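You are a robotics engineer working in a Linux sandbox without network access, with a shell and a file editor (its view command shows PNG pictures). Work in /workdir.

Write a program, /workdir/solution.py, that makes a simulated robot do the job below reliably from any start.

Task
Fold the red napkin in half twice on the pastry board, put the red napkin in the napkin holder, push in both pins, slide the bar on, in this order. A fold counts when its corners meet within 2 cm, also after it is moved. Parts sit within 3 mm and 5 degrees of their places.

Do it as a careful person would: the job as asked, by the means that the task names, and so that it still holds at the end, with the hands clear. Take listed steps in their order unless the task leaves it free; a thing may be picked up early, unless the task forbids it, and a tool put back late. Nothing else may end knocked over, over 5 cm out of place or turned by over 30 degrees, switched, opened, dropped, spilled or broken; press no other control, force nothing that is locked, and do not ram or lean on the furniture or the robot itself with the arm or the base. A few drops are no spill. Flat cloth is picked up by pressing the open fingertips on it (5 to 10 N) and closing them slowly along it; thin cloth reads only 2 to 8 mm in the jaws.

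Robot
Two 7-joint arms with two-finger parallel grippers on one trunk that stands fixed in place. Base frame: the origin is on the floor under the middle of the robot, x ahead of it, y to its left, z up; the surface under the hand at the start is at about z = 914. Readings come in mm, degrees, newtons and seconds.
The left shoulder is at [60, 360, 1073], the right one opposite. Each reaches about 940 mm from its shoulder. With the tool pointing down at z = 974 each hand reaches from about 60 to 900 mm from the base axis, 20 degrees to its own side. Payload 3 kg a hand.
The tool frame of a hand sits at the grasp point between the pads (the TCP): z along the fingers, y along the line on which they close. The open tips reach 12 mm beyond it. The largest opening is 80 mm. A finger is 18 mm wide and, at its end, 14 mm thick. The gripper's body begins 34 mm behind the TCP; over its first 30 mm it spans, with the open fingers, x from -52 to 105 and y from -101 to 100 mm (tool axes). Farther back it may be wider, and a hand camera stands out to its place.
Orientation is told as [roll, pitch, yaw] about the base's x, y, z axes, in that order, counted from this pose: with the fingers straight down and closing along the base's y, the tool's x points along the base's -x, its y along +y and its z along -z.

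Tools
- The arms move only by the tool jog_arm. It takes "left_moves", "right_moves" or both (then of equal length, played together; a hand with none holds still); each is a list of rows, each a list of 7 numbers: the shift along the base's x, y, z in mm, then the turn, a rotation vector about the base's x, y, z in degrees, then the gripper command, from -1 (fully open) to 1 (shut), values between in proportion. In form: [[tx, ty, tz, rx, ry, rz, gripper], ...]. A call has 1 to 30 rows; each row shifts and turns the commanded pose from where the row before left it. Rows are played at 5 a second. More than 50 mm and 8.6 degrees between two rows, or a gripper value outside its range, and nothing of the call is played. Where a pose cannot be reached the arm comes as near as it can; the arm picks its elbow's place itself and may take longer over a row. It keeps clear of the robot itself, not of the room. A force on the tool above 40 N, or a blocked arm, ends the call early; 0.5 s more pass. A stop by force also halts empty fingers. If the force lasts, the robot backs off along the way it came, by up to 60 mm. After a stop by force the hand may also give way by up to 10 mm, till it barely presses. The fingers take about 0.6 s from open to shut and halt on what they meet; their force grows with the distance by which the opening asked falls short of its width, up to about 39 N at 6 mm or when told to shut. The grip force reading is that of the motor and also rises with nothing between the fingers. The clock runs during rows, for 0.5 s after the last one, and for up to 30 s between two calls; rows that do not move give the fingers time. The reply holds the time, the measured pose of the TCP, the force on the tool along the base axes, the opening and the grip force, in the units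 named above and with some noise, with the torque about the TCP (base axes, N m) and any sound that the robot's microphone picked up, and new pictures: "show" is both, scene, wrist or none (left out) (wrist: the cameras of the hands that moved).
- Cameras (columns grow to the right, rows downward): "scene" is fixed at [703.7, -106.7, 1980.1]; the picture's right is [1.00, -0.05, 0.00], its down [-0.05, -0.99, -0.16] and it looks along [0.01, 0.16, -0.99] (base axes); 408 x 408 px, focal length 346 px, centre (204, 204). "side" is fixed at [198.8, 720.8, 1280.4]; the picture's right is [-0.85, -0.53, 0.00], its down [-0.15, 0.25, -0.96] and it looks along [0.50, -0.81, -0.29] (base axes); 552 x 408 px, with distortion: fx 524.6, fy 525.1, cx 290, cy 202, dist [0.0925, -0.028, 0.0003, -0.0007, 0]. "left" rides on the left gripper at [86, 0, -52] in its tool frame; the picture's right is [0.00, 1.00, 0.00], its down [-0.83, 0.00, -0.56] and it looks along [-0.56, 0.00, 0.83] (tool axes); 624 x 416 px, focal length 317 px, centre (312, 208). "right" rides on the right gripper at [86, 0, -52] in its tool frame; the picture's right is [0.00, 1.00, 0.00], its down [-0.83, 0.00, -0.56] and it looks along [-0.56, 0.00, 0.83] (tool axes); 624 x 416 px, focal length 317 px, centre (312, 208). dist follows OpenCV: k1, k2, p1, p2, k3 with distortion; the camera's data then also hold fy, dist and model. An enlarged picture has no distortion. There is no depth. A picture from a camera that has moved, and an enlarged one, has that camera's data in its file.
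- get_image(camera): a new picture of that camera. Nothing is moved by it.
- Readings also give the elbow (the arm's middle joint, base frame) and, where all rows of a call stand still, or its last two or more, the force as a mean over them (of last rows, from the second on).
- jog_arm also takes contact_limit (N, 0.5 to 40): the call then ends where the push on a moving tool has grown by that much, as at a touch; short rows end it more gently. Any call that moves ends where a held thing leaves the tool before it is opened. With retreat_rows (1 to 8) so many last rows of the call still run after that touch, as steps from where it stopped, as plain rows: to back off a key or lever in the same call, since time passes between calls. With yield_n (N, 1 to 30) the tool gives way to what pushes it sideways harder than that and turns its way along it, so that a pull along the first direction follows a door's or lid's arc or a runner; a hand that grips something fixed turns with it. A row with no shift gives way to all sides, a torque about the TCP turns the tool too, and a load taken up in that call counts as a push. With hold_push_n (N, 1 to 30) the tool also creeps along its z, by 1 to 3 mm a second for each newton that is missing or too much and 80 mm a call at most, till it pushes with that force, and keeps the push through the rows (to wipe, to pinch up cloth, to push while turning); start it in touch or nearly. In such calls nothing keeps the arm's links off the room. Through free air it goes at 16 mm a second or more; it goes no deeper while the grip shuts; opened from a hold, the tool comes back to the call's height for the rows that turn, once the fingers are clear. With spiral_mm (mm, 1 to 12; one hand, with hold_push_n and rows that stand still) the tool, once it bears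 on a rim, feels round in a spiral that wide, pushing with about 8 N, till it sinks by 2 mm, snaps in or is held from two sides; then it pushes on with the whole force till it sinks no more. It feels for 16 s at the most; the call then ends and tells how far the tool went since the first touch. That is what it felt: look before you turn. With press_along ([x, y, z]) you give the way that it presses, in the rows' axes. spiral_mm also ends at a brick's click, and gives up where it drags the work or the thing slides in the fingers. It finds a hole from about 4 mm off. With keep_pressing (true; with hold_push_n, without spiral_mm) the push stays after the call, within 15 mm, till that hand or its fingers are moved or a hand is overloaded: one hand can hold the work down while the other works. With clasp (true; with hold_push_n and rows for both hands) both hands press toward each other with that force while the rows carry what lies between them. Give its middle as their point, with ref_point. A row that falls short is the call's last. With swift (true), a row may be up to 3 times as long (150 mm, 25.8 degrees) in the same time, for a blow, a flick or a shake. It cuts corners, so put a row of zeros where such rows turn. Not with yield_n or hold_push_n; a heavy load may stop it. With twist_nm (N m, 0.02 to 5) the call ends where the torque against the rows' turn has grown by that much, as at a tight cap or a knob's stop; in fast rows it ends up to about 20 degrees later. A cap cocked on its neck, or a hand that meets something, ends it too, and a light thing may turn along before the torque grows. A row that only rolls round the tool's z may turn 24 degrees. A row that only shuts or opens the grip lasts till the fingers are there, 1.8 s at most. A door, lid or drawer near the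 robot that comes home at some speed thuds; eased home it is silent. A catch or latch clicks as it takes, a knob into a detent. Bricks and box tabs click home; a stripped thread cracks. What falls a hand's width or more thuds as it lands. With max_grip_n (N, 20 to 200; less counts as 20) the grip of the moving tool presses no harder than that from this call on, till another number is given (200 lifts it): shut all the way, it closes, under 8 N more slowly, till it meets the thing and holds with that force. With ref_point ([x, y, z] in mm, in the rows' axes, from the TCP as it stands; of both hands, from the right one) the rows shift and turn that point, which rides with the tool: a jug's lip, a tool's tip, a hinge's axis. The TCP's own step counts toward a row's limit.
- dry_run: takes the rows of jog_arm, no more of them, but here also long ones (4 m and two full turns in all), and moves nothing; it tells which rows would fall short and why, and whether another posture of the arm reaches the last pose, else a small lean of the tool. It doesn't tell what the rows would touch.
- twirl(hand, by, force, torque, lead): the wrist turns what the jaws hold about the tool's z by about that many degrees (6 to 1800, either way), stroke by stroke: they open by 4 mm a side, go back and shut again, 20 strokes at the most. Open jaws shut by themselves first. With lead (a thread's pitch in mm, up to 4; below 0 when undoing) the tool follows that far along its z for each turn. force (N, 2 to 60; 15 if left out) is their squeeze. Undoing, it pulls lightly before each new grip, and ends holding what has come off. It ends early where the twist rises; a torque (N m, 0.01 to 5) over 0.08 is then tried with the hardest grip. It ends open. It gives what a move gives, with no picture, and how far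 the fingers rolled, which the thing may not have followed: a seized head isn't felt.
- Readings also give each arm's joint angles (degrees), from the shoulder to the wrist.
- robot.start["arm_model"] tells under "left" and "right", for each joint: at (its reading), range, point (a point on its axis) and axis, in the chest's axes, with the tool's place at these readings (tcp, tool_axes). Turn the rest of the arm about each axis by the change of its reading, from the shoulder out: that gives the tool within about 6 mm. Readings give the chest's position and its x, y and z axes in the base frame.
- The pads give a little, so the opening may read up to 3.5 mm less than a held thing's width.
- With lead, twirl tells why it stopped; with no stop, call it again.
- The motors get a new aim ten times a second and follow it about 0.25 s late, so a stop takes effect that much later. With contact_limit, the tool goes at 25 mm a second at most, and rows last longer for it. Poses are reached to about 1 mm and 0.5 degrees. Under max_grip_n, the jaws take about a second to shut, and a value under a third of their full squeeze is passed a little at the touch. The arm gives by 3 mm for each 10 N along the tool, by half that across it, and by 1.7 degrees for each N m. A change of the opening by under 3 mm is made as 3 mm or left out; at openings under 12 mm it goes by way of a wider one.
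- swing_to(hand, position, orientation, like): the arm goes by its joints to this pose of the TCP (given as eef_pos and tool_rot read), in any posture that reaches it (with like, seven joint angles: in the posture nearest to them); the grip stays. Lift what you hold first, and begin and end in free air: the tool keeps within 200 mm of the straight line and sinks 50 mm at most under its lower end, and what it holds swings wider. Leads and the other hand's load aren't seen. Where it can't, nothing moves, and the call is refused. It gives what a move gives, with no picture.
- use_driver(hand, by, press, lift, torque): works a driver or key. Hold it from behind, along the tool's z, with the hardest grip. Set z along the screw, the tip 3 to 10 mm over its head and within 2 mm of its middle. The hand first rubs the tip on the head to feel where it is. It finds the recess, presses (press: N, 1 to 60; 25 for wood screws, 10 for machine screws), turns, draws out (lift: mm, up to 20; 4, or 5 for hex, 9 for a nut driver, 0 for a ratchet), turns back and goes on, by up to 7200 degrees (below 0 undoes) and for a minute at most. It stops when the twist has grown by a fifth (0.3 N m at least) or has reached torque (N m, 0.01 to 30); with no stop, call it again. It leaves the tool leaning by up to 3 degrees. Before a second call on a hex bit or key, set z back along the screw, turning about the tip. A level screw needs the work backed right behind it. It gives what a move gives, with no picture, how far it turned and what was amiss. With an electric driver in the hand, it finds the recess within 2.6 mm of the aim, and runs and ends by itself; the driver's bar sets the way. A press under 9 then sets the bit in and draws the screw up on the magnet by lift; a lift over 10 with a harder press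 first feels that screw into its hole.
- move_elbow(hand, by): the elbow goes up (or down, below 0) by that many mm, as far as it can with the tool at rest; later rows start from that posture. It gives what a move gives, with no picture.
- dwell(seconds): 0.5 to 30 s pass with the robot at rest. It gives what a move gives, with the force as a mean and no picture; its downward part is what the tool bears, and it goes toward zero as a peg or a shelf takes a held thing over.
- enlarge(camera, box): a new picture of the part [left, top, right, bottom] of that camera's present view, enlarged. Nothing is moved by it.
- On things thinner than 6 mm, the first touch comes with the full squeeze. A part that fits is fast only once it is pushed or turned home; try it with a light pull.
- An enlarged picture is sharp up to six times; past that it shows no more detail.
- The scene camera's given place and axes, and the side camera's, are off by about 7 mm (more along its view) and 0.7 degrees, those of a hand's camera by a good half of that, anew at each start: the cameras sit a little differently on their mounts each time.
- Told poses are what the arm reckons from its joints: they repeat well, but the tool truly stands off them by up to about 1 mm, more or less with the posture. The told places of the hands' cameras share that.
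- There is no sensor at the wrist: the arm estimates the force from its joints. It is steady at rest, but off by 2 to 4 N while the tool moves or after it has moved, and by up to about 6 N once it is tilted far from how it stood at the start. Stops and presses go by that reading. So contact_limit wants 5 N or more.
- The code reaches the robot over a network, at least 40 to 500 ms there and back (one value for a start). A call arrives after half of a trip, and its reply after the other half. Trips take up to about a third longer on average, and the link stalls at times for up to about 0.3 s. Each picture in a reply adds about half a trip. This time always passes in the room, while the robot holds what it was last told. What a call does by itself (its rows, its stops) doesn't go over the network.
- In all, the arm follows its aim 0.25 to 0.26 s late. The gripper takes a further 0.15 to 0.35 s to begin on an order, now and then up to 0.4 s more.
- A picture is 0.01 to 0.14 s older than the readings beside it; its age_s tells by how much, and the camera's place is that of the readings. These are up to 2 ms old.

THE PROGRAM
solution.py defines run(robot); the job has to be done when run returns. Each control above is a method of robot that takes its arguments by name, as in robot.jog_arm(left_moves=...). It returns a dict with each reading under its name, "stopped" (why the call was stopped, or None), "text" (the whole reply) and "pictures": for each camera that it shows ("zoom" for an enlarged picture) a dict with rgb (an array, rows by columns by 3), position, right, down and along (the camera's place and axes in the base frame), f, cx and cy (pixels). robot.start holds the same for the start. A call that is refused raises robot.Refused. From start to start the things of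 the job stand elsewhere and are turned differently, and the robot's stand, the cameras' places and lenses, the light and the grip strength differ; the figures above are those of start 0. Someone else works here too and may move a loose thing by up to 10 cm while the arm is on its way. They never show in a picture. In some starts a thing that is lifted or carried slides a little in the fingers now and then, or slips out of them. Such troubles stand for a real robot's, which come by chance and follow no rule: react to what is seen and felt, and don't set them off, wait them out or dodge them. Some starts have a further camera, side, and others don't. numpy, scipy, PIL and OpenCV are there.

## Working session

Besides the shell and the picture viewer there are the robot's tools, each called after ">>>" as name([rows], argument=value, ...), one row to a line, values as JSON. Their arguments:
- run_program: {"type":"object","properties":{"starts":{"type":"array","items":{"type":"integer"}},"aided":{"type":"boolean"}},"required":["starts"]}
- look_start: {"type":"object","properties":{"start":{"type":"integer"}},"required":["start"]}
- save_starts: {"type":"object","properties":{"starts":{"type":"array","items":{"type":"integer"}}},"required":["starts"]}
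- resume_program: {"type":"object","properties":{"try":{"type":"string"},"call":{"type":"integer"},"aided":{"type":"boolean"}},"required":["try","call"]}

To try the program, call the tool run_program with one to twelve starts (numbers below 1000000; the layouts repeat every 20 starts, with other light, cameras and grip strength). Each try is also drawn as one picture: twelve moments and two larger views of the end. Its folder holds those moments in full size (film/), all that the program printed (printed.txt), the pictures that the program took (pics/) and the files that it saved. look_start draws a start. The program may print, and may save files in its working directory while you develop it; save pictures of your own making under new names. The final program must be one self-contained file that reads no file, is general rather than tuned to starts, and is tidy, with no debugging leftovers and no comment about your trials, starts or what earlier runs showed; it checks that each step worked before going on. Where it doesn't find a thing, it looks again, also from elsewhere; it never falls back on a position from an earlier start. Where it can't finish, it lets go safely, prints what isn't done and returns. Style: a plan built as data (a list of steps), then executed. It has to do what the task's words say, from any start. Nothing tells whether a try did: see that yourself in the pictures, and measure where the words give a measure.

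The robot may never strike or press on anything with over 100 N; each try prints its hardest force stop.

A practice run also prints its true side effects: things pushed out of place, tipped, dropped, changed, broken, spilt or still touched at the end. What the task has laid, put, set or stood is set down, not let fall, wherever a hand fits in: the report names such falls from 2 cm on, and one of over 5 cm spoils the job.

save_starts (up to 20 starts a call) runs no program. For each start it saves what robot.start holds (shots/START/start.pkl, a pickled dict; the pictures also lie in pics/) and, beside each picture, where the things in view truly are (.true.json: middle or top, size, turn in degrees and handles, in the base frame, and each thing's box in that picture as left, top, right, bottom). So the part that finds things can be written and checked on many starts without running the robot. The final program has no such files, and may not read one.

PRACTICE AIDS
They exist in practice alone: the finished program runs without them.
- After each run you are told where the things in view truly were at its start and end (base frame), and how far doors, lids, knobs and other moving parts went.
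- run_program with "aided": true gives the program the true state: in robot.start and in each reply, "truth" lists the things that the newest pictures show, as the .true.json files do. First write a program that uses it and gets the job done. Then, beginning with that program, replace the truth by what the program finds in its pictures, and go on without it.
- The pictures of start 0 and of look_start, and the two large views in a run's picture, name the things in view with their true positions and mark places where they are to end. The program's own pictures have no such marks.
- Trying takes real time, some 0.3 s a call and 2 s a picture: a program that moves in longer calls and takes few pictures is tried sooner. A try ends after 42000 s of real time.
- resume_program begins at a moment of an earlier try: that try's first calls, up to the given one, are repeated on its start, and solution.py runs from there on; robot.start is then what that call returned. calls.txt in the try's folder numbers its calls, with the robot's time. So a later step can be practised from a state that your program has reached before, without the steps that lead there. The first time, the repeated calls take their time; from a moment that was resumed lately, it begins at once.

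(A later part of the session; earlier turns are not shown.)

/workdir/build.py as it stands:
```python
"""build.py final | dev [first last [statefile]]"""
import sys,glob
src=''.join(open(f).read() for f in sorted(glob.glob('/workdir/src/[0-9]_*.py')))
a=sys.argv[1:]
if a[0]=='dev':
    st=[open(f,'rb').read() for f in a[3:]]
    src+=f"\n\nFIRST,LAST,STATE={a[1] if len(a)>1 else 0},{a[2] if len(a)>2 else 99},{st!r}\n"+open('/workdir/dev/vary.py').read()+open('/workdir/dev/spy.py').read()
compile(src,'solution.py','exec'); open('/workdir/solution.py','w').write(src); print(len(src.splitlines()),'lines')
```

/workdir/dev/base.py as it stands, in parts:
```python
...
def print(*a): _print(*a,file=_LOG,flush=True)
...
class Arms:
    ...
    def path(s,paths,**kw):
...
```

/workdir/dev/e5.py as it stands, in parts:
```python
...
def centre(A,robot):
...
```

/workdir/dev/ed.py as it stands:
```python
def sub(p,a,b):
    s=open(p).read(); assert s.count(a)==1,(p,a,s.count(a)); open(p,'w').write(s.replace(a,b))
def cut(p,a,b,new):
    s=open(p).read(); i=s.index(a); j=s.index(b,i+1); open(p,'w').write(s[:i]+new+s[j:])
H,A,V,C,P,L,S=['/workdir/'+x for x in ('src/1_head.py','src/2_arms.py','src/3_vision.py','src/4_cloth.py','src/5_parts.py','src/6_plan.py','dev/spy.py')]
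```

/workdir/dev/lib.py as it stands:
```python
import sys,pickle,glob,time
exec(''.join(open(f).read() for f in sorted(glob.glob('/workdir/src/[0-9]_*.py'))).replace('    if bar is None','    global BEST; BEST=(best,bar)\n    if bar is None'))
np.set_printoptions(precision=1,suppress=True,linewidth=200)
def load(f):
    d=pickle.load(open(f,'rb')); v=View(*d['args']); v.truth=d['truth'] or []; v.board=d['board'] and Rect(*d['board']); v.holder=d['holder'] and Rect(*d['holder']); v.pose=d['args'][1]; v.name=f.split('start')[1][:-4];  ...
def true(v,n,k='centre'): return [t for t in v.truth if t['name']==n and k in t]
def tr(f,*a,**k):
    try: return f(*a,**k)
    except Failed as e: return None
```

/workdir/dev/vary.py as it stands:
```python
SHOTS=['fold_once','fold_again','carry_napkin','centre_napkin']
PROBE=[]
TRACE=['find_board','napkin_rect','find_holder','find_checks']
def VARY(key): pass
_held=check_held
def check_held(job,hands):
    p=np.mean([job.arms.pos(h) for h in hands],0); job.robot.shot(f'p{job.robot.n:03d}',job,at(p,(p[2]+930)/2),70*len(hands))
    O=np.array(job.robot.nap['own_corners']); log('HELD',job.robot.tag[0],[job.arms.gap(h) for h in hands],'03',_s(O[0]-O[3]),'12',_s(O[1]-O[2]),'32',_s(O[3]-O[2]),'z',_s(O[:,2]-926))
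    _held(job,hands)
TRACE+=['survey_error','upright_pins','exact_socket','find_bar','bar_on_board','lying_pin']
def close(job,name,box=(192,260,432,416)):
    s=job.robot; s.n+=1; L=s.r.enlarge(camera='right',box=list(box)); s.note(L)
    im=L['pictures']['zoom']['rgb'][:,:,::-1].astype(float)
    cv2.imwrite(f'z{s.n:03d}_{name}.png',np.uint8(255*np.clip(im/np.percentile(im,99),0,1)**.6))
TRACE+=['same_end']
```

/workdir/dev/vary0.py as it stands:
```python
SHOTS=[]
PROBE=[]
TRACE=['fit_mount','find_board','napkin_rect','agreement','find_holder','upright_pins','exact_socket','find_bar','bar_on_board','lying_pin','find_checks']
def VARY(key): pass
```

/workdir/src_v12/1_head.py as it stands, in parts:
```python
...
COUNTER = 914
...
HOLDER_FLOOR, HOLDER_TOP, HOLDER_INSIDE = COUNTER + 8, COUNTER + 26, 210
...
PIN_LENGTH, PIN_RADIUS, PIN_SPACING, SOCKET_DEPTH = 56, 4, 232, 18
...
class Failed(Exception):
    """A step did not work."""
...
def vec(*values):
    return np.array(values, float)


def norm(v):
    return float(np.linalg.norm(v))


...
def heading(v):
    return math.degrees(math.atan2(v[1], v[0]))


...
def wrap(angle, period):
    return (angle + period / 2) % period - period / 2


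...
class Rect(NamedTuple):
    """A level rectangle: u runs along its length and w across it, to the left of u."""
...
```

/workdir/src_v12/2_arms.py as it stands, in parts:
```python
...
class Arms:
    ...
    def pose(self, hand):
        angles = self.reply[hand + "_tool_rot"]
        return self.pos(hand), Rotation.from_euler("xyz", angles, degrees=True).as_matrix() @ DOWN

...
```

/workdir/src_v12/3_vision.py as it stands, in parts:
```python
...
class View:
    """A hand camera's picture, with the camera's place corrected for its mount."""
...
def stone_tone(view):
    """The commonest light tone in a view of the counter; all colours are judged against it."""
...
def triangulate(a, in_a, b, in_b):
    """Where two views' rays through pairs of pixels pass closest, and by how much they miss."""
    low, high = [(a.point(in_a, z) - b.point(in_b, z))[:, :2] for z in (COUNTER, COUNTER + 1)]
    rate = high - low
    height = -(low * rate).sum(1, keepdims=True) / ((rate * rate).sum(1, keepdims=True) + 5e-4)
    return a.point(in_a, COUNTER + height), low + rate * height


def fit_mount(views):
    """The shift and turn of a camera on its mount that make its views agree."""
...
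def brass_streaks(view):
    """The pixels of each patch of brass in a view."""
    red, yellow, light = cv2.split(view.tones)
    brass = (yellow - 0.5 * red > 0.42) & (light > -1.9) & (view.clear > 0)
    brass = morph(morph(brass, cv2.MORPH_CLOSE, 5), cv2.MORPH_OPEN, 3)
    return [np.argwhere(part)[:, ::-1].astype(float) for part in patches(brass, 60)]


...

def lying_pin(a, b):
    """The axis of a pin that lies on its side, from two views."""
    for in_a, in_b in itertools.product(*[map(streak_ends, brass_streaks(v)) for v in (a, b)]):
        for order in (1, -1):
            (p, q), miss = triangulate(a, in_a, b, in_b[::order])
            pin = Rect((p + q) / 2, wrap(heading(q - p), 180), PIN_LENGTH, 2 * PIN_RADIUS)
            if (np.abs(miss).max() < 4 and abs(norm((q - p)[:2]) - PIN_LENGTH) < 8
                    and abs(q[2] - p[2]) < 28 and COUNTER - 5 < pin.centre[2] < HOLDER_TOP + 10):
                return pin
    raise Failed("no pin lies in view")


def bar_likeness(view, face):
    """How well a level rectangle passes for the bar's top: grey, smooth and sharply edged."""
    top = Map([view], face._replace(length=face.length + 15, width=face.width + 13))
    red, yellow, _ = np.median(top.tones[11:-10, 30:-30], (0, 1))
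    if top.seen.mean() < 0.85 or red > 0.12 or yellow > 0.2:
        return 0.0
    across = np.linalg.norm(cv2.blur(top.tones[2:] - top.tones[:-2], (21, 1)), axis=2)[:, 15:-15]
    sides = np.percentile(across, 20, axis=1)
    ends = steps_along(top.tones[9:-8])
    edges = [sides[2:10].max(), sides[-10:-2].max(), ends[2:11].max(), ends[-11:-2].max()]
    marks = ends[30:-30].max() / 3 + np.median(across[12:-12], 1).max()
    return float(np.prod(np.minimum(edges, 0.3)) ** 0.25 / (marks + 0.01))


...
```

View /workdir/v/g.png

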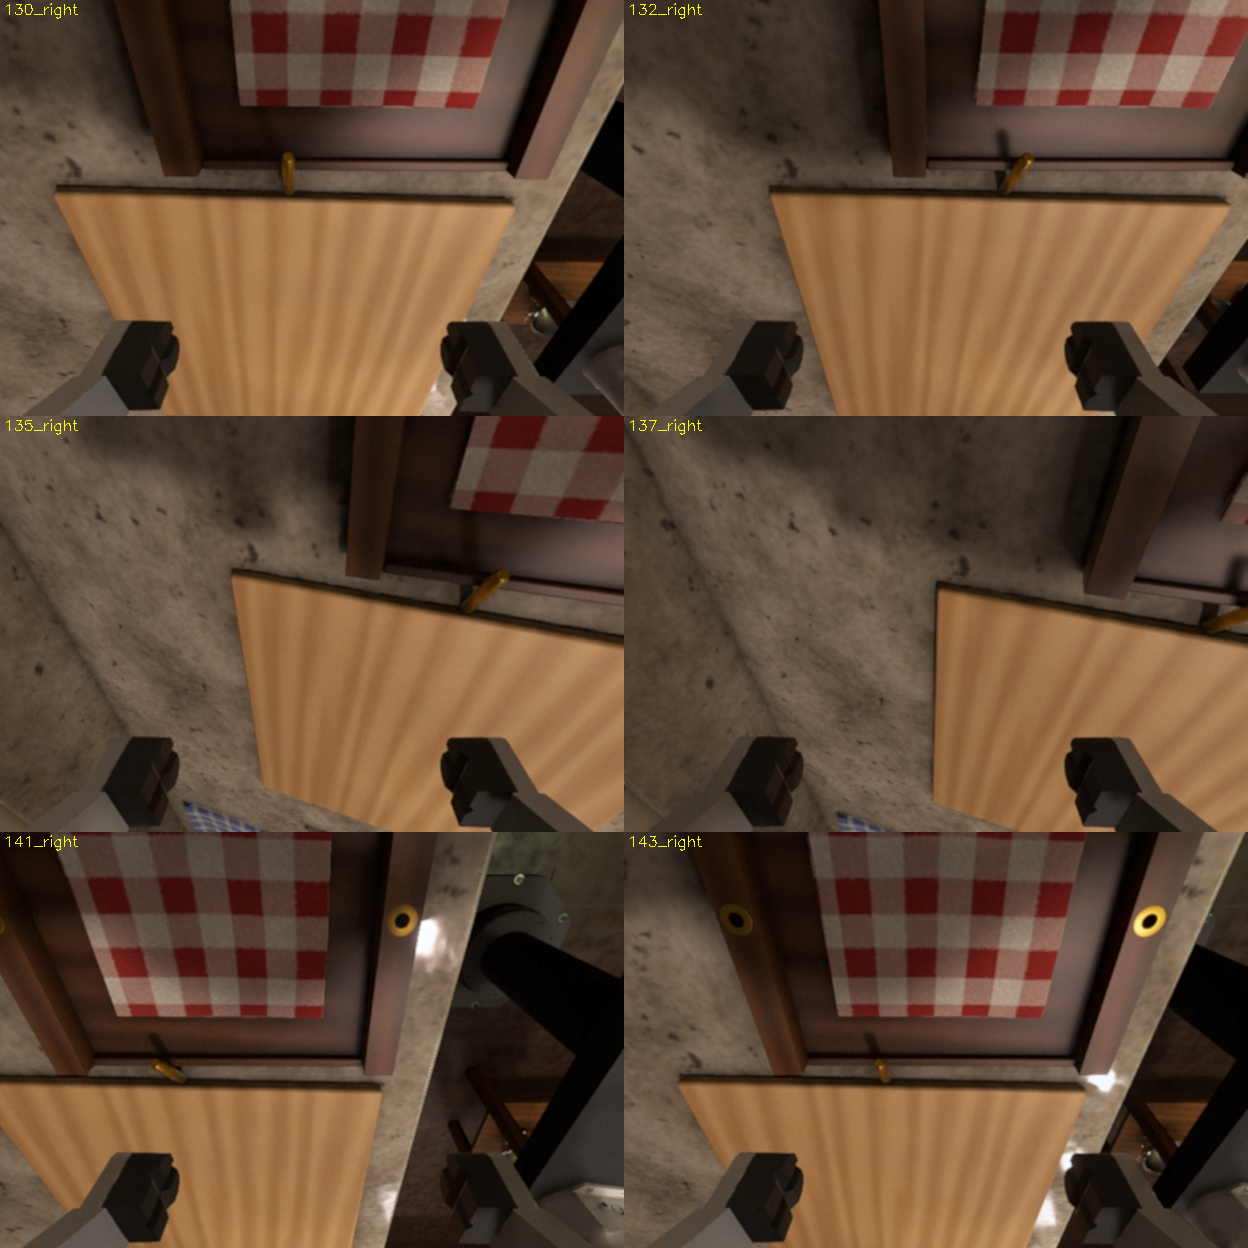

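```bash
cd /workdir && cat > dev/lp2.py <<'E'
exec(open('/workdir/dev/lib.py').read())
import re,os,json
from multiprocessing import Pool
def cands(a,b):
    for in_a, in_b in itertools.product(*[map(streak_ends, brass_streaks(v)) for v in (a, b)]):
        for order in (1, -1):
            (p, q), miss = triangulate(a, in_a, b, in_b[::order])
            yield p,q,np.abs(miss).max()
def one(d):
    fs=sorted(glob.glob(d+'/v*fetch_pin_?.pkl')); out=[]
    for f,g in zip(fs,fs[1:]):
        n,m=[int(os.path.basename(x)[1:4]) for x in (f,g)]
        if m-n!=2 or f[-5]!=g[-5]: continue
        try: a,b=load(f),load(g)
        except Exception as e: continue
        if abs(b.pose[0][0]-a.pose[0][0]-70)>4: continue
        T={tuple(t['centre']):t['tilt'] for v in (a,b) for t in true(v,'brass pin')}
        if not (a.truth): continue
        C=[]
        for p,q,miss in cands(a,b):
            c=(p+q)/2
            if miss<4 and abs(norm(q-p)-56)<14 and 900<c[2]<975:
                e,t,tz=min([(norm(c-k),t,k[2]) for k,t in T.items()],default=(999,0,0))
                C.append((round(e,1),t,tz,round(norm(q-p),1),round(norm((q-p)[:2]),1),round(abs(q[2]-p[2]),1),round(min(p[2],q[2]),1),round(c[2],1),round(miss,1)))
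        out.append((f,T,C))
    return out
if __name__=='__main__':
    ds=sorted(glob.glob('runs/0[5-7]*'))
    with Pool(8) as Q: R=[x for y in Q.map(one,ds) for x in y]
    pickle.dump(R,open('/tmp/lp2.pkl','wb')); print(len(R))
E
python3 dev/lp2.py && python3 - <<'E'
import pickle,numpy as np
R=pickle.load(open('/tmp/lp2.pkl','rb'))
C=np.array([c for f,T,C in R for c in C]); F=[f for f,T,C in R for c in C]
np.set_printoptions(precision=1,suppress=True,linewidth=200)
print(len(C))
good=C[:,0]<12
for name,m in [('lying',good&(C[:,1]>70)),('lean',good&(C[:,1]<=70)&(C[:,1]>8)),('upr block',good&(C[:,1]<=8)&(abs(C[:,2]-946)<1.5)),('upr socket',good&(C[:,1]<=8)&(abs(C[:,2]-950)<1.5)),('upr board',good&(C[:,1]<=8)&(abs(C[:,2]-954)<1.5)),('false',~good)]:
    print(name,m.sum())
    if m.sum()>12: print(np.percentile(C[m],[0,5,50,95,100],axis=0))
    else: print(C[m])
m=~good&(abs(C[:,3]-56)<9)
for k in np.where(m)[0][:40]: print(F[k][5:],C[k])
E
```

```text
166
165
lying 50
[[  0.3  90.  918.   52.4   0.3   0.  913.7 915.5   0. ]
 [  1.   90.  918.   53.7   0.4   0.1 917.5 918.4   0.1]
 [  2.1  90.  930.   55.8  55.    1.8 927.9 929.8   0.8]
 [  4.9 180.  954.   58.8  57.   58.4 931.  957.    2.1]
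 [  6.9 180.  954.   63.   58.1  63.  931.4 958.4   2.6]]
lean 0
[]
upr block 99
[[  2.2   0.  946.   42.1   0.1  41.9 915.1 946.1   0.3]
 [  2.7   0.  946.   44.4   0.4  44.3 921.3 948.    0.5]
 [  5.7   0.  946.   49.8   1.4  49.8 926.9 951.6   1.2]
 [ 10.    0.  946.   58.4   4.6  58.4 931.5 955.4   3.1]
 [ 11.9   0.  946.   67.2   7.4  66.7 932.7 957.4   4. ]]
upr socket 1
[[  4.    0.  950.   42.1   8.9  41.2 932.7 953.2   2. ]]
upr board 11
[[  3.2   0.  954.   55.9   0.9  55.9 929.2 957.2   2.4]
 [  3.7   0.  954.   47.7   3.   47.6 933.8 957.6   1.8]
 [  2.2   0.  954.   57.8   0.4  57.8 927.  955.9   0.3]
 [  2.    0.  954.   59.5   0.5  59.5 925.9 955.7   0.3]
 [  2.2   0.  954.   61.    0.5  61.  924.9 955.3   0.9]
 [  2.8   0.  954.   58.2   0.1  58.2 927.6 956.7   1.3]
 [  2.    0.  954.   61.7   1.1  61.7 923.8 954.7   0.5]
 [  3.9   0.  954.   57.5   1.2  57.4 928.8 957.5   1.8]
 [  3.2   0.  954.   56.3   0.9  56.3 929.  957.1   2.5]
 [  5.8   0.  954.   52.9   1.2  52.8 933.  959.5   1.7]
 [  1.4   0.  954.   59.    0.8  59.  925.6 955.1   0.5]]
false 4
[[ 12.7   0.  946.   49.8   3.4  49.7 933.2 958.1   0.9]
 [126.4   0.  950.   44.9  29.9  33.5 953.6 970.4   0.7]
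 [ 12.8   0.  946.   49.7   3.3  49.5 932.6 957.3   1.2]
 [ 41.4   0.  946.   64.1  50.8  39.1 892.5 912.    3.3]]
068_start151/v083_fetch_pin_l.pkl [ 12.7   0.  946.   49.8   3.4  49.7 933.2 958.1   0.9]
074_start205/v083_fetch_pin_l.pkl [ 12.8   0.  946.   49.7   3.3  49.5 932.6 957.3   1.2]
074_start208/v084_fetch_pin_l.pkl [ 41.4   0.  946.   64.1  50.8  39.1 892.5 912.    3.3]
```

```bash
cd /workdir && python3 - <<'E'
exec(open('dev/ed.py').read())
sub(V,'''    """The axis of a pin that lies on its side, from two views."""''','''    """The axis of a pin that lies on its side or leans on something, from two views."""''')
sub(V,'''            if (np.abs(miss).max() < 4 and abs(norm((q - p)[:2]) - PIN_LENGTH) < 8
                    and abs(q[2] - p[2]) < 28 and COUNTER - 5 < pin.centre[2] < HOLDER_TOP + 10):''','''            if (np.abs(miss).max() < 4 and abs(norm(q - p) - PIN_LENGTH) < 8
                    and norm((q - p)[:2]) > 18 and COUNTER - 5 < pin.centre[2] < HOLDER_TOP + 10):''')
E
cat > dev/raw.py <<'E'
exec(open('/workdir/dev/lib.py').read())
import json,os
CAM=np.array([[0,1,0],[-0.8277,0,-0.5613],[-0.5613,0,0.8277]]).T
def rawview(f,gap=80,mount=np.zeros(6),stone=np.zeros(3)):
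    p=json.load(open(f[:-4]+'.json')); p['rgb']=cv2.imread(f)[:,:,::-1]
    A=np.array([p[k] for k in ('right','down','along')]).T; R=A@CAM.T
    pose=(np.array(p['position'])-R@vec(86,0,-52),R)
    v=View(p,pose,gap,mount,stone); v.pose=pose; return v
def opener(d,hand):
    fs=sorted(glob.glob(f'{d}/pics/*_{hand}.png'))[1:5]
    stone=stone_tone(rawview(fs[0])); mount=fit_mount([rawview(f,stone=stone) for f in fs])
    return lambda n,gap=80: rawview(f'{d}/pics/{n:03d}_{hand}.png',gap,mount,stone)
E
python3 - <<'E'
exec(open('/workdir/dev/raw.py').read())
d='/workdir/runs/076_start417'
g=opener(d,'right')
ns=[int(os.path.basename(f)[:3]) for f in sorted(glob.glob(d+'/pics/*_right.png'))]
for n in ns:
    if n>=130 and n+2 in ns:
        a,b=g(n),g(n+2)
        if abs(b.pose[0][0]-a.pose[0][0]-70)>5: continue
        print(n,a.pose[0],tr(lying_pin,a,b))
        for in_a, in_b in itertools.product(*[map(streak_ends, brass_streaks(v)) for v in (a, b)]):
            for order in (1, -1):
                (p, q), miss = triangulate(a, in_a, b, in_b[::order])
                if norm((p+q)/2-(735,-185,933))<25: print('   ',p,q,round(norm(p-q),1),np.abs(miss).max().round(1))
E
```

```text
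130 [ 719.3 -204.5 1080.5] None
    [ 733.7 -213.6  954.2] [ 737.2 -160.2  917.9] 64.7 2.5
135 [ 795.3 -200.3 1080. ] None
    [ 724.4 -198.6  925.6] [ 736.  -158.6  914.1] 43.2 15.2
    [ 729.6 -206.5  943.1] [ 745.9 -186.2  958.6] 30.3 32.1
141 [ 624.7 -260.7 1079.5] Rect(centre=array([ 735.2, -186.1,  936.1]), yaw=88.40460069195427, length=56, width=8)
    [ 735.9 -161.3  921. ] [ 734.5 -211.   951.3] 58.3 3.6
146 [ 645.2  -81.3 1080.5] None
152 [ 625.5 -420.9 1080. ] None
    [ 734.9 -164.   922.4] [ 739.4 -210.1  951.5] 54.7 4.3
    [757.2 -95.  880.9] [ 725.1 -247.   973.4] 180.8 2.9
260 [ 644.6  -81.1 1080.8] None
265 [ 624.7 -261.5 1080.7] Rect(centre=array([ 734.6, -186.9,  937.2]), yaw=88.97021387737371, length=56, width=8)
    [ 735.1 -161.8  921.7] [ 734.2 -211.9  952.7] 59.0 3.1
271 [ 624.5 -421.3 1080.5] Rect(centre=array([ 736.9, -184.1,  935.6]), yaw=-84.92464772234239, length=56, width=8)
    [ 735.  -162.9  921.2] [ 738.7 -205.3  949.9] 51.3 3.8
    [ 754.9 -101.4  884.1] [ 725.3 -240.5  970.8] 166.6 5.1
281 [ 793.9 -201.3 1079.9] None
    [ 725.1 -199.7  926.5] [ 736.8 -161.9  918.4] 40.4 16.4
    [ 729.6 -206.8  942.2] [ 745.  -185.6  956.5] 29.8 32.3
324 [ 643.8  -80.2 1044.9] None
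329 [ 624.4 -260.2 1045.2] Rect(centre=array([ 735.3, -185.8,  937.1]), yaw=87.0022502243537, length=56, width=8)
    [ 738.8 -157.8  916.7] [ 721.6 -225.2  969.7] 87.5 20.2
    [ 736.6 -161.3  920. ] [ 734.  -210.2  954.2] 59.8 3.4
334 [ 624.9 -420.3 1045.2] None
    [ 743.7 -129.1  904.8] [ 731.2 -230.1  961.3] 116.5 6.4
345 [ 794.6 -200.5 1044.8] None
    [ 715.3 -188.5  912.6] [ 745.  -165.3  928.5] 40.8 21.8
    [ 717.7 -191.9  918.8] [ 750.4 -183.1  951.6] 47.2 31.9
```

```bash
cd /workdir && sed -i 's/miss<4 and abs(norm(q-p)-56)<14/miss<8 and abs(norm(q-p)-56)<16/; s/runs\/0\[5-7\]\*/runs\/0[3-7]*/' dev/lp2.py && python3 dev/lp2.py && python3 - <<'E'
import pickle,numpy as np
R=pickle.load(open('/tmp/lp2.pkl','rb'))
C=np.array([c for f,T,C in R for c in C]); F=[f for f,T,C in R for c in C]
np.set_printoptions(precision=1,suppress=True,linewidth=200)
ok=(C[:,4]>18)&(C[:,7]<950)
ly=(C[:,0]<12)&(C[:,1]>20)&(C[:,1]<160)
print((ok&ly).sum()); print(np.percentile(C[ok&ly],[0,5,50,95,100],axis=0))
for k in np.where(ok&~ly)[0]: print(F[k][5:],C[k])
print('missed')
for f,T,c in R:
    if any(20<t<160 for t in T.values()) and not any(x[0]<12 and 20<x[1]<160 and x[4]>18 for x in c): print(f[5:],T)
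E
```

```text
239
45
[[  0.7  90.  918.   40.6  40.6   0.  913.7 915.5   0. ]
 [  1.   90.  918.   52.9  52.9   0.1 916.7 918.    0.1]
 [  2.1  90.  930.   55.7  55.7   1.  927.8 928.6   0.8]
 [  5.4  90.  930.   57.2  57.2   5.5 931.1 931.4   2.1]
 [  6.9  95.  932.   58.9  58.3   9.3 931.4 934.5   2.6]]
041_start46/v256_fetch_pin_r.pkl [136.3   0.  950.   50.4  19.   46.7 898.7 922.    0.3]
074_start208/v084_fetch_pin_l.pkl [ 41.4   0.  946.   64.1  50.8  39.1 892.5 912.    3.3]
missed
046_start71/v005_fetch_pin_l.pkl {(605.0, -61.0, 930.0): 90, (806.0, -300.0, 950.0): 0}
046_start71/v010_fetch_pin_l.pkl {(605.0, -61.0, 930.0): 90, (806.0, -300.0, 950.0): 0}
046_start71/v015_fetch_pin_l.pkl {(605.0, -61.0, 930.0): 90, (806.0, -300.0, 950.0): 0}
074_start205/v197_fetch_pin_l.pkl {(806.0, -300.0, 950.0): 0, (575.0, 354.0, 918.0): 90}
```

```bash
cd /workdir && python3 - <<'E'
exec(open('dev/ed.py').read())
cut(V,'def lying_pin(a, b):','def bar_likeness','''def lying_pin(a, b):
    """The axis of a pin that lies on its side or leans on something, from two views."""
    for in_a, in_b in itertools.product(*[map(streak_ends, brass_streaks(v)) for v in (a, b)]):
        for order in (1, -1):
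            (p, q), miss = triangulate(a, in_a, b, in_b[::order])
            if (np.abs(miss).max() < 6 and abs(norm(q - p) - PIN_LENGTH) < 11
                    and norm((q - p)[:2]) > 18 and COUNTER - 6 < min(p[2], q[2]) < HOLDER_TOP + 10):
                return Rect((p + q) / 2, wrap(heading(q - p), 180), PIN_LENGTH, 2 * PIN_RADIUS)
    raise Failed("no pin lies in view")


''')
E
sed -i "s/'agreement',//" dev/vary0.py; cp dev/vary0.py dev/vary.py; python3 build.py dev
```

```text
1492 lines
```

>>> run_program(starts=[417,403,418], aided=false)

```text
start 417: the program ran to its end; ended at 379 s after 214 calls; force stops 0; side effects: none; picture: runs/077_start417/film.png
truly, at the start (base frame, mm): red napkin middle [758.0, 42.0, 927.0], its own corners [[606.0, 182.0, 927.0], [612.0, -99.0, 927.0], [908.0, -103.0, 927.0], [904.0, 191.0, 927.0]], 98% lying open; pastry board top [742.0, 14.0, 926.0], turned -91.0 degrees; napkin holder top [690.0, -300.0, 922.0], turned 0.0 degrees; weight bar middle [728.0, 302.0, 923.0], turned 1.0 degrees; brass pin middle [608.0, 382.0, 946.0], turned -66.0 degrees; brass pin middle [654.0, 402.0, 946.0], turned -66.0 degrees; napkin holder middle [690.0, -300.0, 927.0], turned 0.0 degrees; pin block middle [631.0, 392.0, 924.0], turned 24.0 degrees; bottle stopper middle [661.0, 253.0, 924.0], turned -174.0 degrees; pastry board middle [742.0, 14.0, 920.0], turned -91.0 degrees; cutlery drawer middle [736.0, -255.0, 786.0], slid to 0.0 (shut 0.0, open 380.0)
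truly, at the end (base frame, mm): red napkin middle [691.0, -303.0, 924.0], its own corners [[764.0, -232.0, 925.0], [760.0, -234.0, 924.0], [764.0, -236.0, 923.0], [764.0, -232.0, 926.0]], 26% lying open; pastry board top [742.0, 14.0, 926.0], turned -91.0 degrees; napkin holder top [690.0, -301.0, 922.0], turned 0.0 degrees; weight bar middle [689.0, -302.0, 949.0], turned 0.0 degrees; brass pin middle [806.0, -302.0, 950.0], turned -73.0 degrees; brass pin middle [574.0, -301.0, 950.0], turned -75.0 degrees; pin block middle [631.0, 392.0, 924.0], turned 24.0 degrees; napkin holder middle [690.0, -301.0, 927.0], turned 0.0 degrees; bottle stopper middle [661.0, 253.0, 924.0], turned -174.0 degrees; cutlery drawer middle [736.0, -255.0, 786.0], slid to 0.0 (shut 0.0, open 380.0); towel drawer middle [737.0, 172.0, 787.0], slid to 0.0 (shut 0.0, open 380.0); pastry board middle [742.0, 14.0, 920.0], turned -91.0 degrees; tea towel middle [960.0, 501.0, 917.0], its own corners [[793.0, 615.0, 915.0], [795.0, 611.0, 917.0], [802.0, 612.0, 918.0], [807.0, 612.0, 920.0]], 27% lying open
truly, parts that move: cutlery drawer slides from 0 (shut) to 380 (open) mm: 0 at the start, 0 to 0 on the way, 0 at the end; towel drawer slides from 0 (shut) to 380 (open) mm: 0 at the start, 0 to 0 on the way, 0 at the end; wrap drawer slides from 0 (shut) to 380 (open) mm: 0 at the start, 0 to 0 on the way, 0 at the end
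put in the near pin: stopped in row 1 (right hand): the held thing left the tool; the commanded pose is now the measured one
Done.

start 403: the program ran to its end; ended at 500 s after 351 calls; force stops 0; side effects: none; picture: runs/077_start403/film.png
truly, at the start (base frame, mm): red napkin middle [757.0, 26.0, 928.0], its own corners [[609.0, 171.0, 927.0], [607.0, -110.0, 927.0], [902.0, -123.0, 927.0], [907.0, 171.0, 927.0]], 98% lying open; pastry board top [743.0, 17.0, 926.0], turned -89.0 degrees; napkin holder top [690.0, -300.0, 922.0], turned 0.0 degrees; weight bar middle [683.0, 328.0, 923.0], turned -3.0 degrees; brass pin middle [636.0, 402.0, 946.0], turned -103.0 degrees; brass pin middle [685.0, 391.0, 946.0], turned -103.0 degrees; bottle stopper middle [661.0, 253.0, 924.0], turned -174.0 degrees; pin block middle [661.0, 397.0, 924.0], turned -13.0 degrees; napkin holder middle [690.0, -300.0, 927.0], turned 0.0 degrees; pastry board middle [743.0, 17.0, 920.0], turned -89.0 degrees
truly, at the end (base frame, mm): red napkin middle [692.0, -303.0, 924.0], its own corners [[764.0, -233.0, 925.0], [761.0, -234.0, 924.0], [765.0, -236.0, 923.0], [764.0, -232.0, 926.0]], 26% lying open; pastry board top [743.0, 17.0, 926.0], turned -89.0 degrees; napkin holder top [690.0, -300.0, 922.0], turned 0.0 degrees; weight bar middle [691.0, -299.0, 949.0], turned 0.0 degrees; brass pin middle [574.0, -300.0, 950.0], turned -15.0 degrees; brass pin middle [806.0, -300.0, 950.0], turned -105.0 degrees; pin block middle [662.0, 396.0, 924.0], turned -13.0 degrees; napkin holder middle [690.0, -300.0, 927.0], turned 0.0 degrees; bottle stopper middle [661.0, 253.0, 924.0], turned -174.0 degrees; cutlery drawer middle [736.0, -255.0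, 786.0], slid to 0.0 (shut 0.0, open 380.0); towel drawer middle [737.0, 172.0, 787.0], slid to 0.0 (shut 0.0, open 380.0); pastry board middle [743.0, 17.0, 920.0], turned -89.0 degrees; wrap drawer middle [740.0, 527.0, 789.0], slid to 0.0 (shut 0.0, open 380.0); tea towel middle [960.0, 501.0, 917.0], its own corners [[793.0, 615.0, 915.0], [795.0, 611.0, 917.0], [802.0, 612.0, 918.0], [807.0, 612.0, 920.0]], 27% lying open
truly, parts that move: cutlery drawer slides from 0 (shut) to 380 (open) mm: 0 at the start, 0 to 0 on the way, 0 at the end; towel drawer slides from 0 (shut) to 380 (open) mm: 0 at the start, 0 to 0 on the way, 0 at the end; wrap drawer slides from 0 (shut) to 380 (open) mm: 0 at the start, 0 to 0 on the way, 0 at the end
put in the near pin: stopped in row 5 (right hand): the held thing left the tool; the commanded pose is now the measured one
put in the near pin: stopped in row 2 (right hand): the held thing left the tool; the commanded pose is now the measured one
put in the near pin: stopped in row 2 (left hand): the held thing left the tool; the commanded pose is now the measured one
slide the bar on: stopped in row 5 (right hand): the held thing left the tool; the commanded pose is now the measured one
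Done.

start 418: the program ran to its end; ended at 292 s after 188 calls; force stops 0; side effects: none; picture: runs/077_start418/film.png
truly, at the start (base frame, mm): red napkin middle [742.0, 34.0, 928.0], its own corners [[587.0, 171.0, 927.0], [599.0, -110.0, 927.0], [895.0, -107.0, 927.0], [885.0, 186.0, 927.0]], 98% lying open; pastry board top [775.0, 18.0, 926.0], turned -87.0 degrees; napkin holder top [690.0, -300.0, 922.0], turned 0.0 degrees; weight bar middle [697.0, 303.0, 923.0], turned -2.0 degrees; brass pin middle [636.0, 379.0, 946.0], turned -85.0 degrees; brass pin middle [686.0, 383.0, 946.0], turned -85.0 degrees; bottle stopper middle [661.0, 253.0, 924.0], turned -174.0 degrees; pin block middle [661.0, 381.0, 924.0], turned 5.0 degrees; napkin holder middle [690.0, -300.0, 927.0], turned 0.0 degrees
truly, at the end (base frame, mm): red napkin middle [693.0, -298.0, 924.0], its own corners [[763.0, -227.0, 925.0], [761.0, -228.0, 924.0], [766.0, -232.0, 923.0], [764.0, -226.0, 926.0]], 25% lying open; pastry board top [775.0, 13.0, 926.0], turned -87.0 degrees; napkin holder top [690.0, -300.0, 922.0], turned 0.0 degrees; weight bar middle [691.0, -300.0, 949.0], turned 0.0 degrees; brass pin middle [806.0, -300.0, 950.0], turned -76.0 degrees; brass pin middle [574.0, -299.0, 950.0], turned -75.0 degrees; pin block middle [661.0, 381.0, 924.0], turned 5.0 degrees; napkin holder middle [690.0, -300.0, 927.0], turned 0.0 degrees; bottle stopper middle [661.0, 253.0, 924.0], turned -174.0 degrees; cutlery drawer middle [736.0, -255.0, 786.0], slid to 0.0 (shut 0.0, open 380.0); towel drawer middle [737.0, 172.0, 787.0], slid to 0.0 (shut 0.0, open 380.0); wrap drawer middle [740.0, 527.0, 789.0], slid to 0.0 (shut 0.0, open 380.0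); pastry board middle [775.0, 13.0, 920.0], turned -87.0 degrees; tea towel middle [960.0, 501.0, 917.0], its own corners [[793.0, 615.0, 915.0], [795.0, 611.0, 917.0], [802.0, 612.0, 918.0], [807.0, 612.0, 920.0]], 27% lying open
truly, parts that move: cutlery drawer slides from 0 (shut) to 380 (open) mm: 0 at the start, 0 to 0 on the way, 0 at the end; towel drawer slides from 0 (shut) to 380 (open) mm: 0 at the start, 0 to 0 on the way, 0 at the end; wrap drawer slides from 0 (shut) to 380 (open) mm: 0 at the start, 0 to 0 on the way, 0 at the end
Done.
```

```bash
cd /workdir; grep STEP runs/077_start417/log.txt; ls runs/077_start417/state_* | tr '\n' ' '; sed -n 212,221p runs/076_start417/calls.txt
```

```text
STEP calibrate the hand cameras call 0
STEP fold the napkin in half call 12
STEP fold the napkin in half again call 33
STEP put the napkin in the holder call 49
STEP centre the napkin in the holder call 64
STEP put in the far pin call 66
STEP push the far pin home call 104
STEP put in the near pin call 109
STEP push the near pin home call 170
STEP slide the bar on call 175
STEP take the hands away call 213
runs/077_start417/state_0.pkl runs/077_start417/state_102.pkl runs/077_start417/state_104.pkl runs/077_start417/state_106.pkl runs/077_start417/state_109.pkl runs/077_start417/state_111.pkl runs/077_start417/state_12.pkl runs/077_start417/state_126.pkl runs/077_start417/state_141.pkl runs/077_start417/state_143.pkl runs/077_start417/state_15.pkl runs/077_start417/state_151.pkl runs/077_start417/state_168.pkl runs/077_start417/state_170.pkl runs/077_start417/state_172.pkl runs/077_start417/state_175.pkl runs/077_start417/state_177.pkl runs/077_start417/state_193.pkl runs/077_start417/state_203.pkl runs/077_start417/state_211.pkl runs/077_start417/state_213.pkl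 runs/077_start417/state_30.pkl runs/077_start417/state_33.pkl runs/077_start417/state_46.pkl runs/077_start417/state_49.pkl runs/077_start417/state_51.pkl runs/077_start417/state_64.pkl runs/077_start417/state_66.pkl runs/077_start417/state_68.pkl runs/077_start417/state_85.pkl 212 337.9 s jog_arm
213 338.2 s get_image
214 339.7 s jog_arm
215 340.1 s get_image
216 344.1 s jog_arm
217 345.9 s jog_arm
218 346.3 s get_image
219 347.9 s jog_arm
220 348.3 s get_image
221 350.8 s jog_arm
```

```bash
cd /workdir && python3 build.py dev 7 99 runs/077_start417/state_109.pkl
```

```text
1492 lines
```

>>> resume_program(try="076_start417", call=216, aided=false)

```text
start 417: the program ran to its end; ended at 692 s after 214 calls; force stops 0; side effects: none; picture: runs/078_start417/film.png
truly, at the start (base frame, mm): red napkin middle [758.0, 42.0, 927.0], its own corners [[606.0, 182.0, 927.0], [612.0, -99.0, 927.0], [908.0, -103.0, 927.0], [904.0, 191.0, 927.0]], 98% lying open; pastry board top [742.0, 14.0, 926.0], turned -91.0 degrees; napkin holder top [690.0, -300.0, 922.0], turned 0.0 degrees; weight bar middle [728.0, 302.0, 923.0], turned 1.0 degrees; brass pin middle [608.0, 382.0, 946.0], turned -66.0 degrees; brass pin middle [654.0, 402.0, 946.0], turned -66.0 degrees; napkin holder middle [690.0, -300.0, 927.0], turned 0.0 degrees; pin block middle [631.0, 392.0, 924.0], turned 24.0 degrees; bottle stopper middle [661.0, 253.0, 924.0], turned -174.0 degrees; pastry board middle [742.0, 14.0, 920.0], turned -91.0 degrees; cutlery drawer middle [736.0, -255.0, 786.0], slid to 0.0 (shut 0.0, open 380.0)
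truly, at the end (base frame, mm): red napkin middle [692.0, -302.0, 924.0], its own corners [[764.0, -231.0, 925.0], [761.0, -232.0, 924.0], [765.0, -235.0, 923.0], [764.0, -231.0, 926.0]], 26% lying open; pastry board top [742.0, 13.0, 926.0], turned -91.0 degrees; napkin holder top [690.0, -300.0, 922.0], turned 0.0 degrees; weight bar middle [688.0, -301.0, 949.0], turned 0.0 degrees; brass pin middle [573.0, -300.0, 950.0], turned 15.0 degrees; brass pin middle [805.0, -301.0, 950.0], turned -75.0 degrees; pin block middle [631.0, 392.0, 924.0], turned 24.0 degrees; napkin holder middle [690.0, -300.0, 927.0], turned 0.0 degrees; bottle stopper middle [661.0, 253.0, 924.0], turned -174.0 degrees; cutlery drawer middle [736.0, -255.0, 786.0], slid to 0.0 (shut 0.0, open 380.0); towel drawer middle [737.0, 172.0, 787.0], slid to 0.0 (shut 0.0, open 380.0); pastry board middle [742.0, 13.0, 920.0], turned -91.0 degrees; tea towel middle [960.0, 501.0, 917.0], its own corners [[793.0, 615.0, 915.0], [795.0, 611.0, 917.0], [802.0, 612.0, 918.0], [807.0, 612.0, 920.0]], 27% lying open
truly, parts that move: cutlery drawer slides from 0 (shut) to 380 (open) mm: 0 at the start, 0 to 0 on the way, 0 at the end; towel drawer slides from 0 (shut) to 380 (open) mm: 0 at the start, 0 to 0 on the way, 0 at the end; wrap drawer slides from 0 (shut) to 380 (open) mm: 0 at the start, 0 to 0 on the way, 0 at the end
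Done.
```

```bash
cd /workdir && df -h . | tail -1; python3 build.py final; cp solution.py solution_078.py; python3 build.py dev
```

```text
/dev/vda        252G   12G   70G  15% /
1381 lines
1492 lines
```

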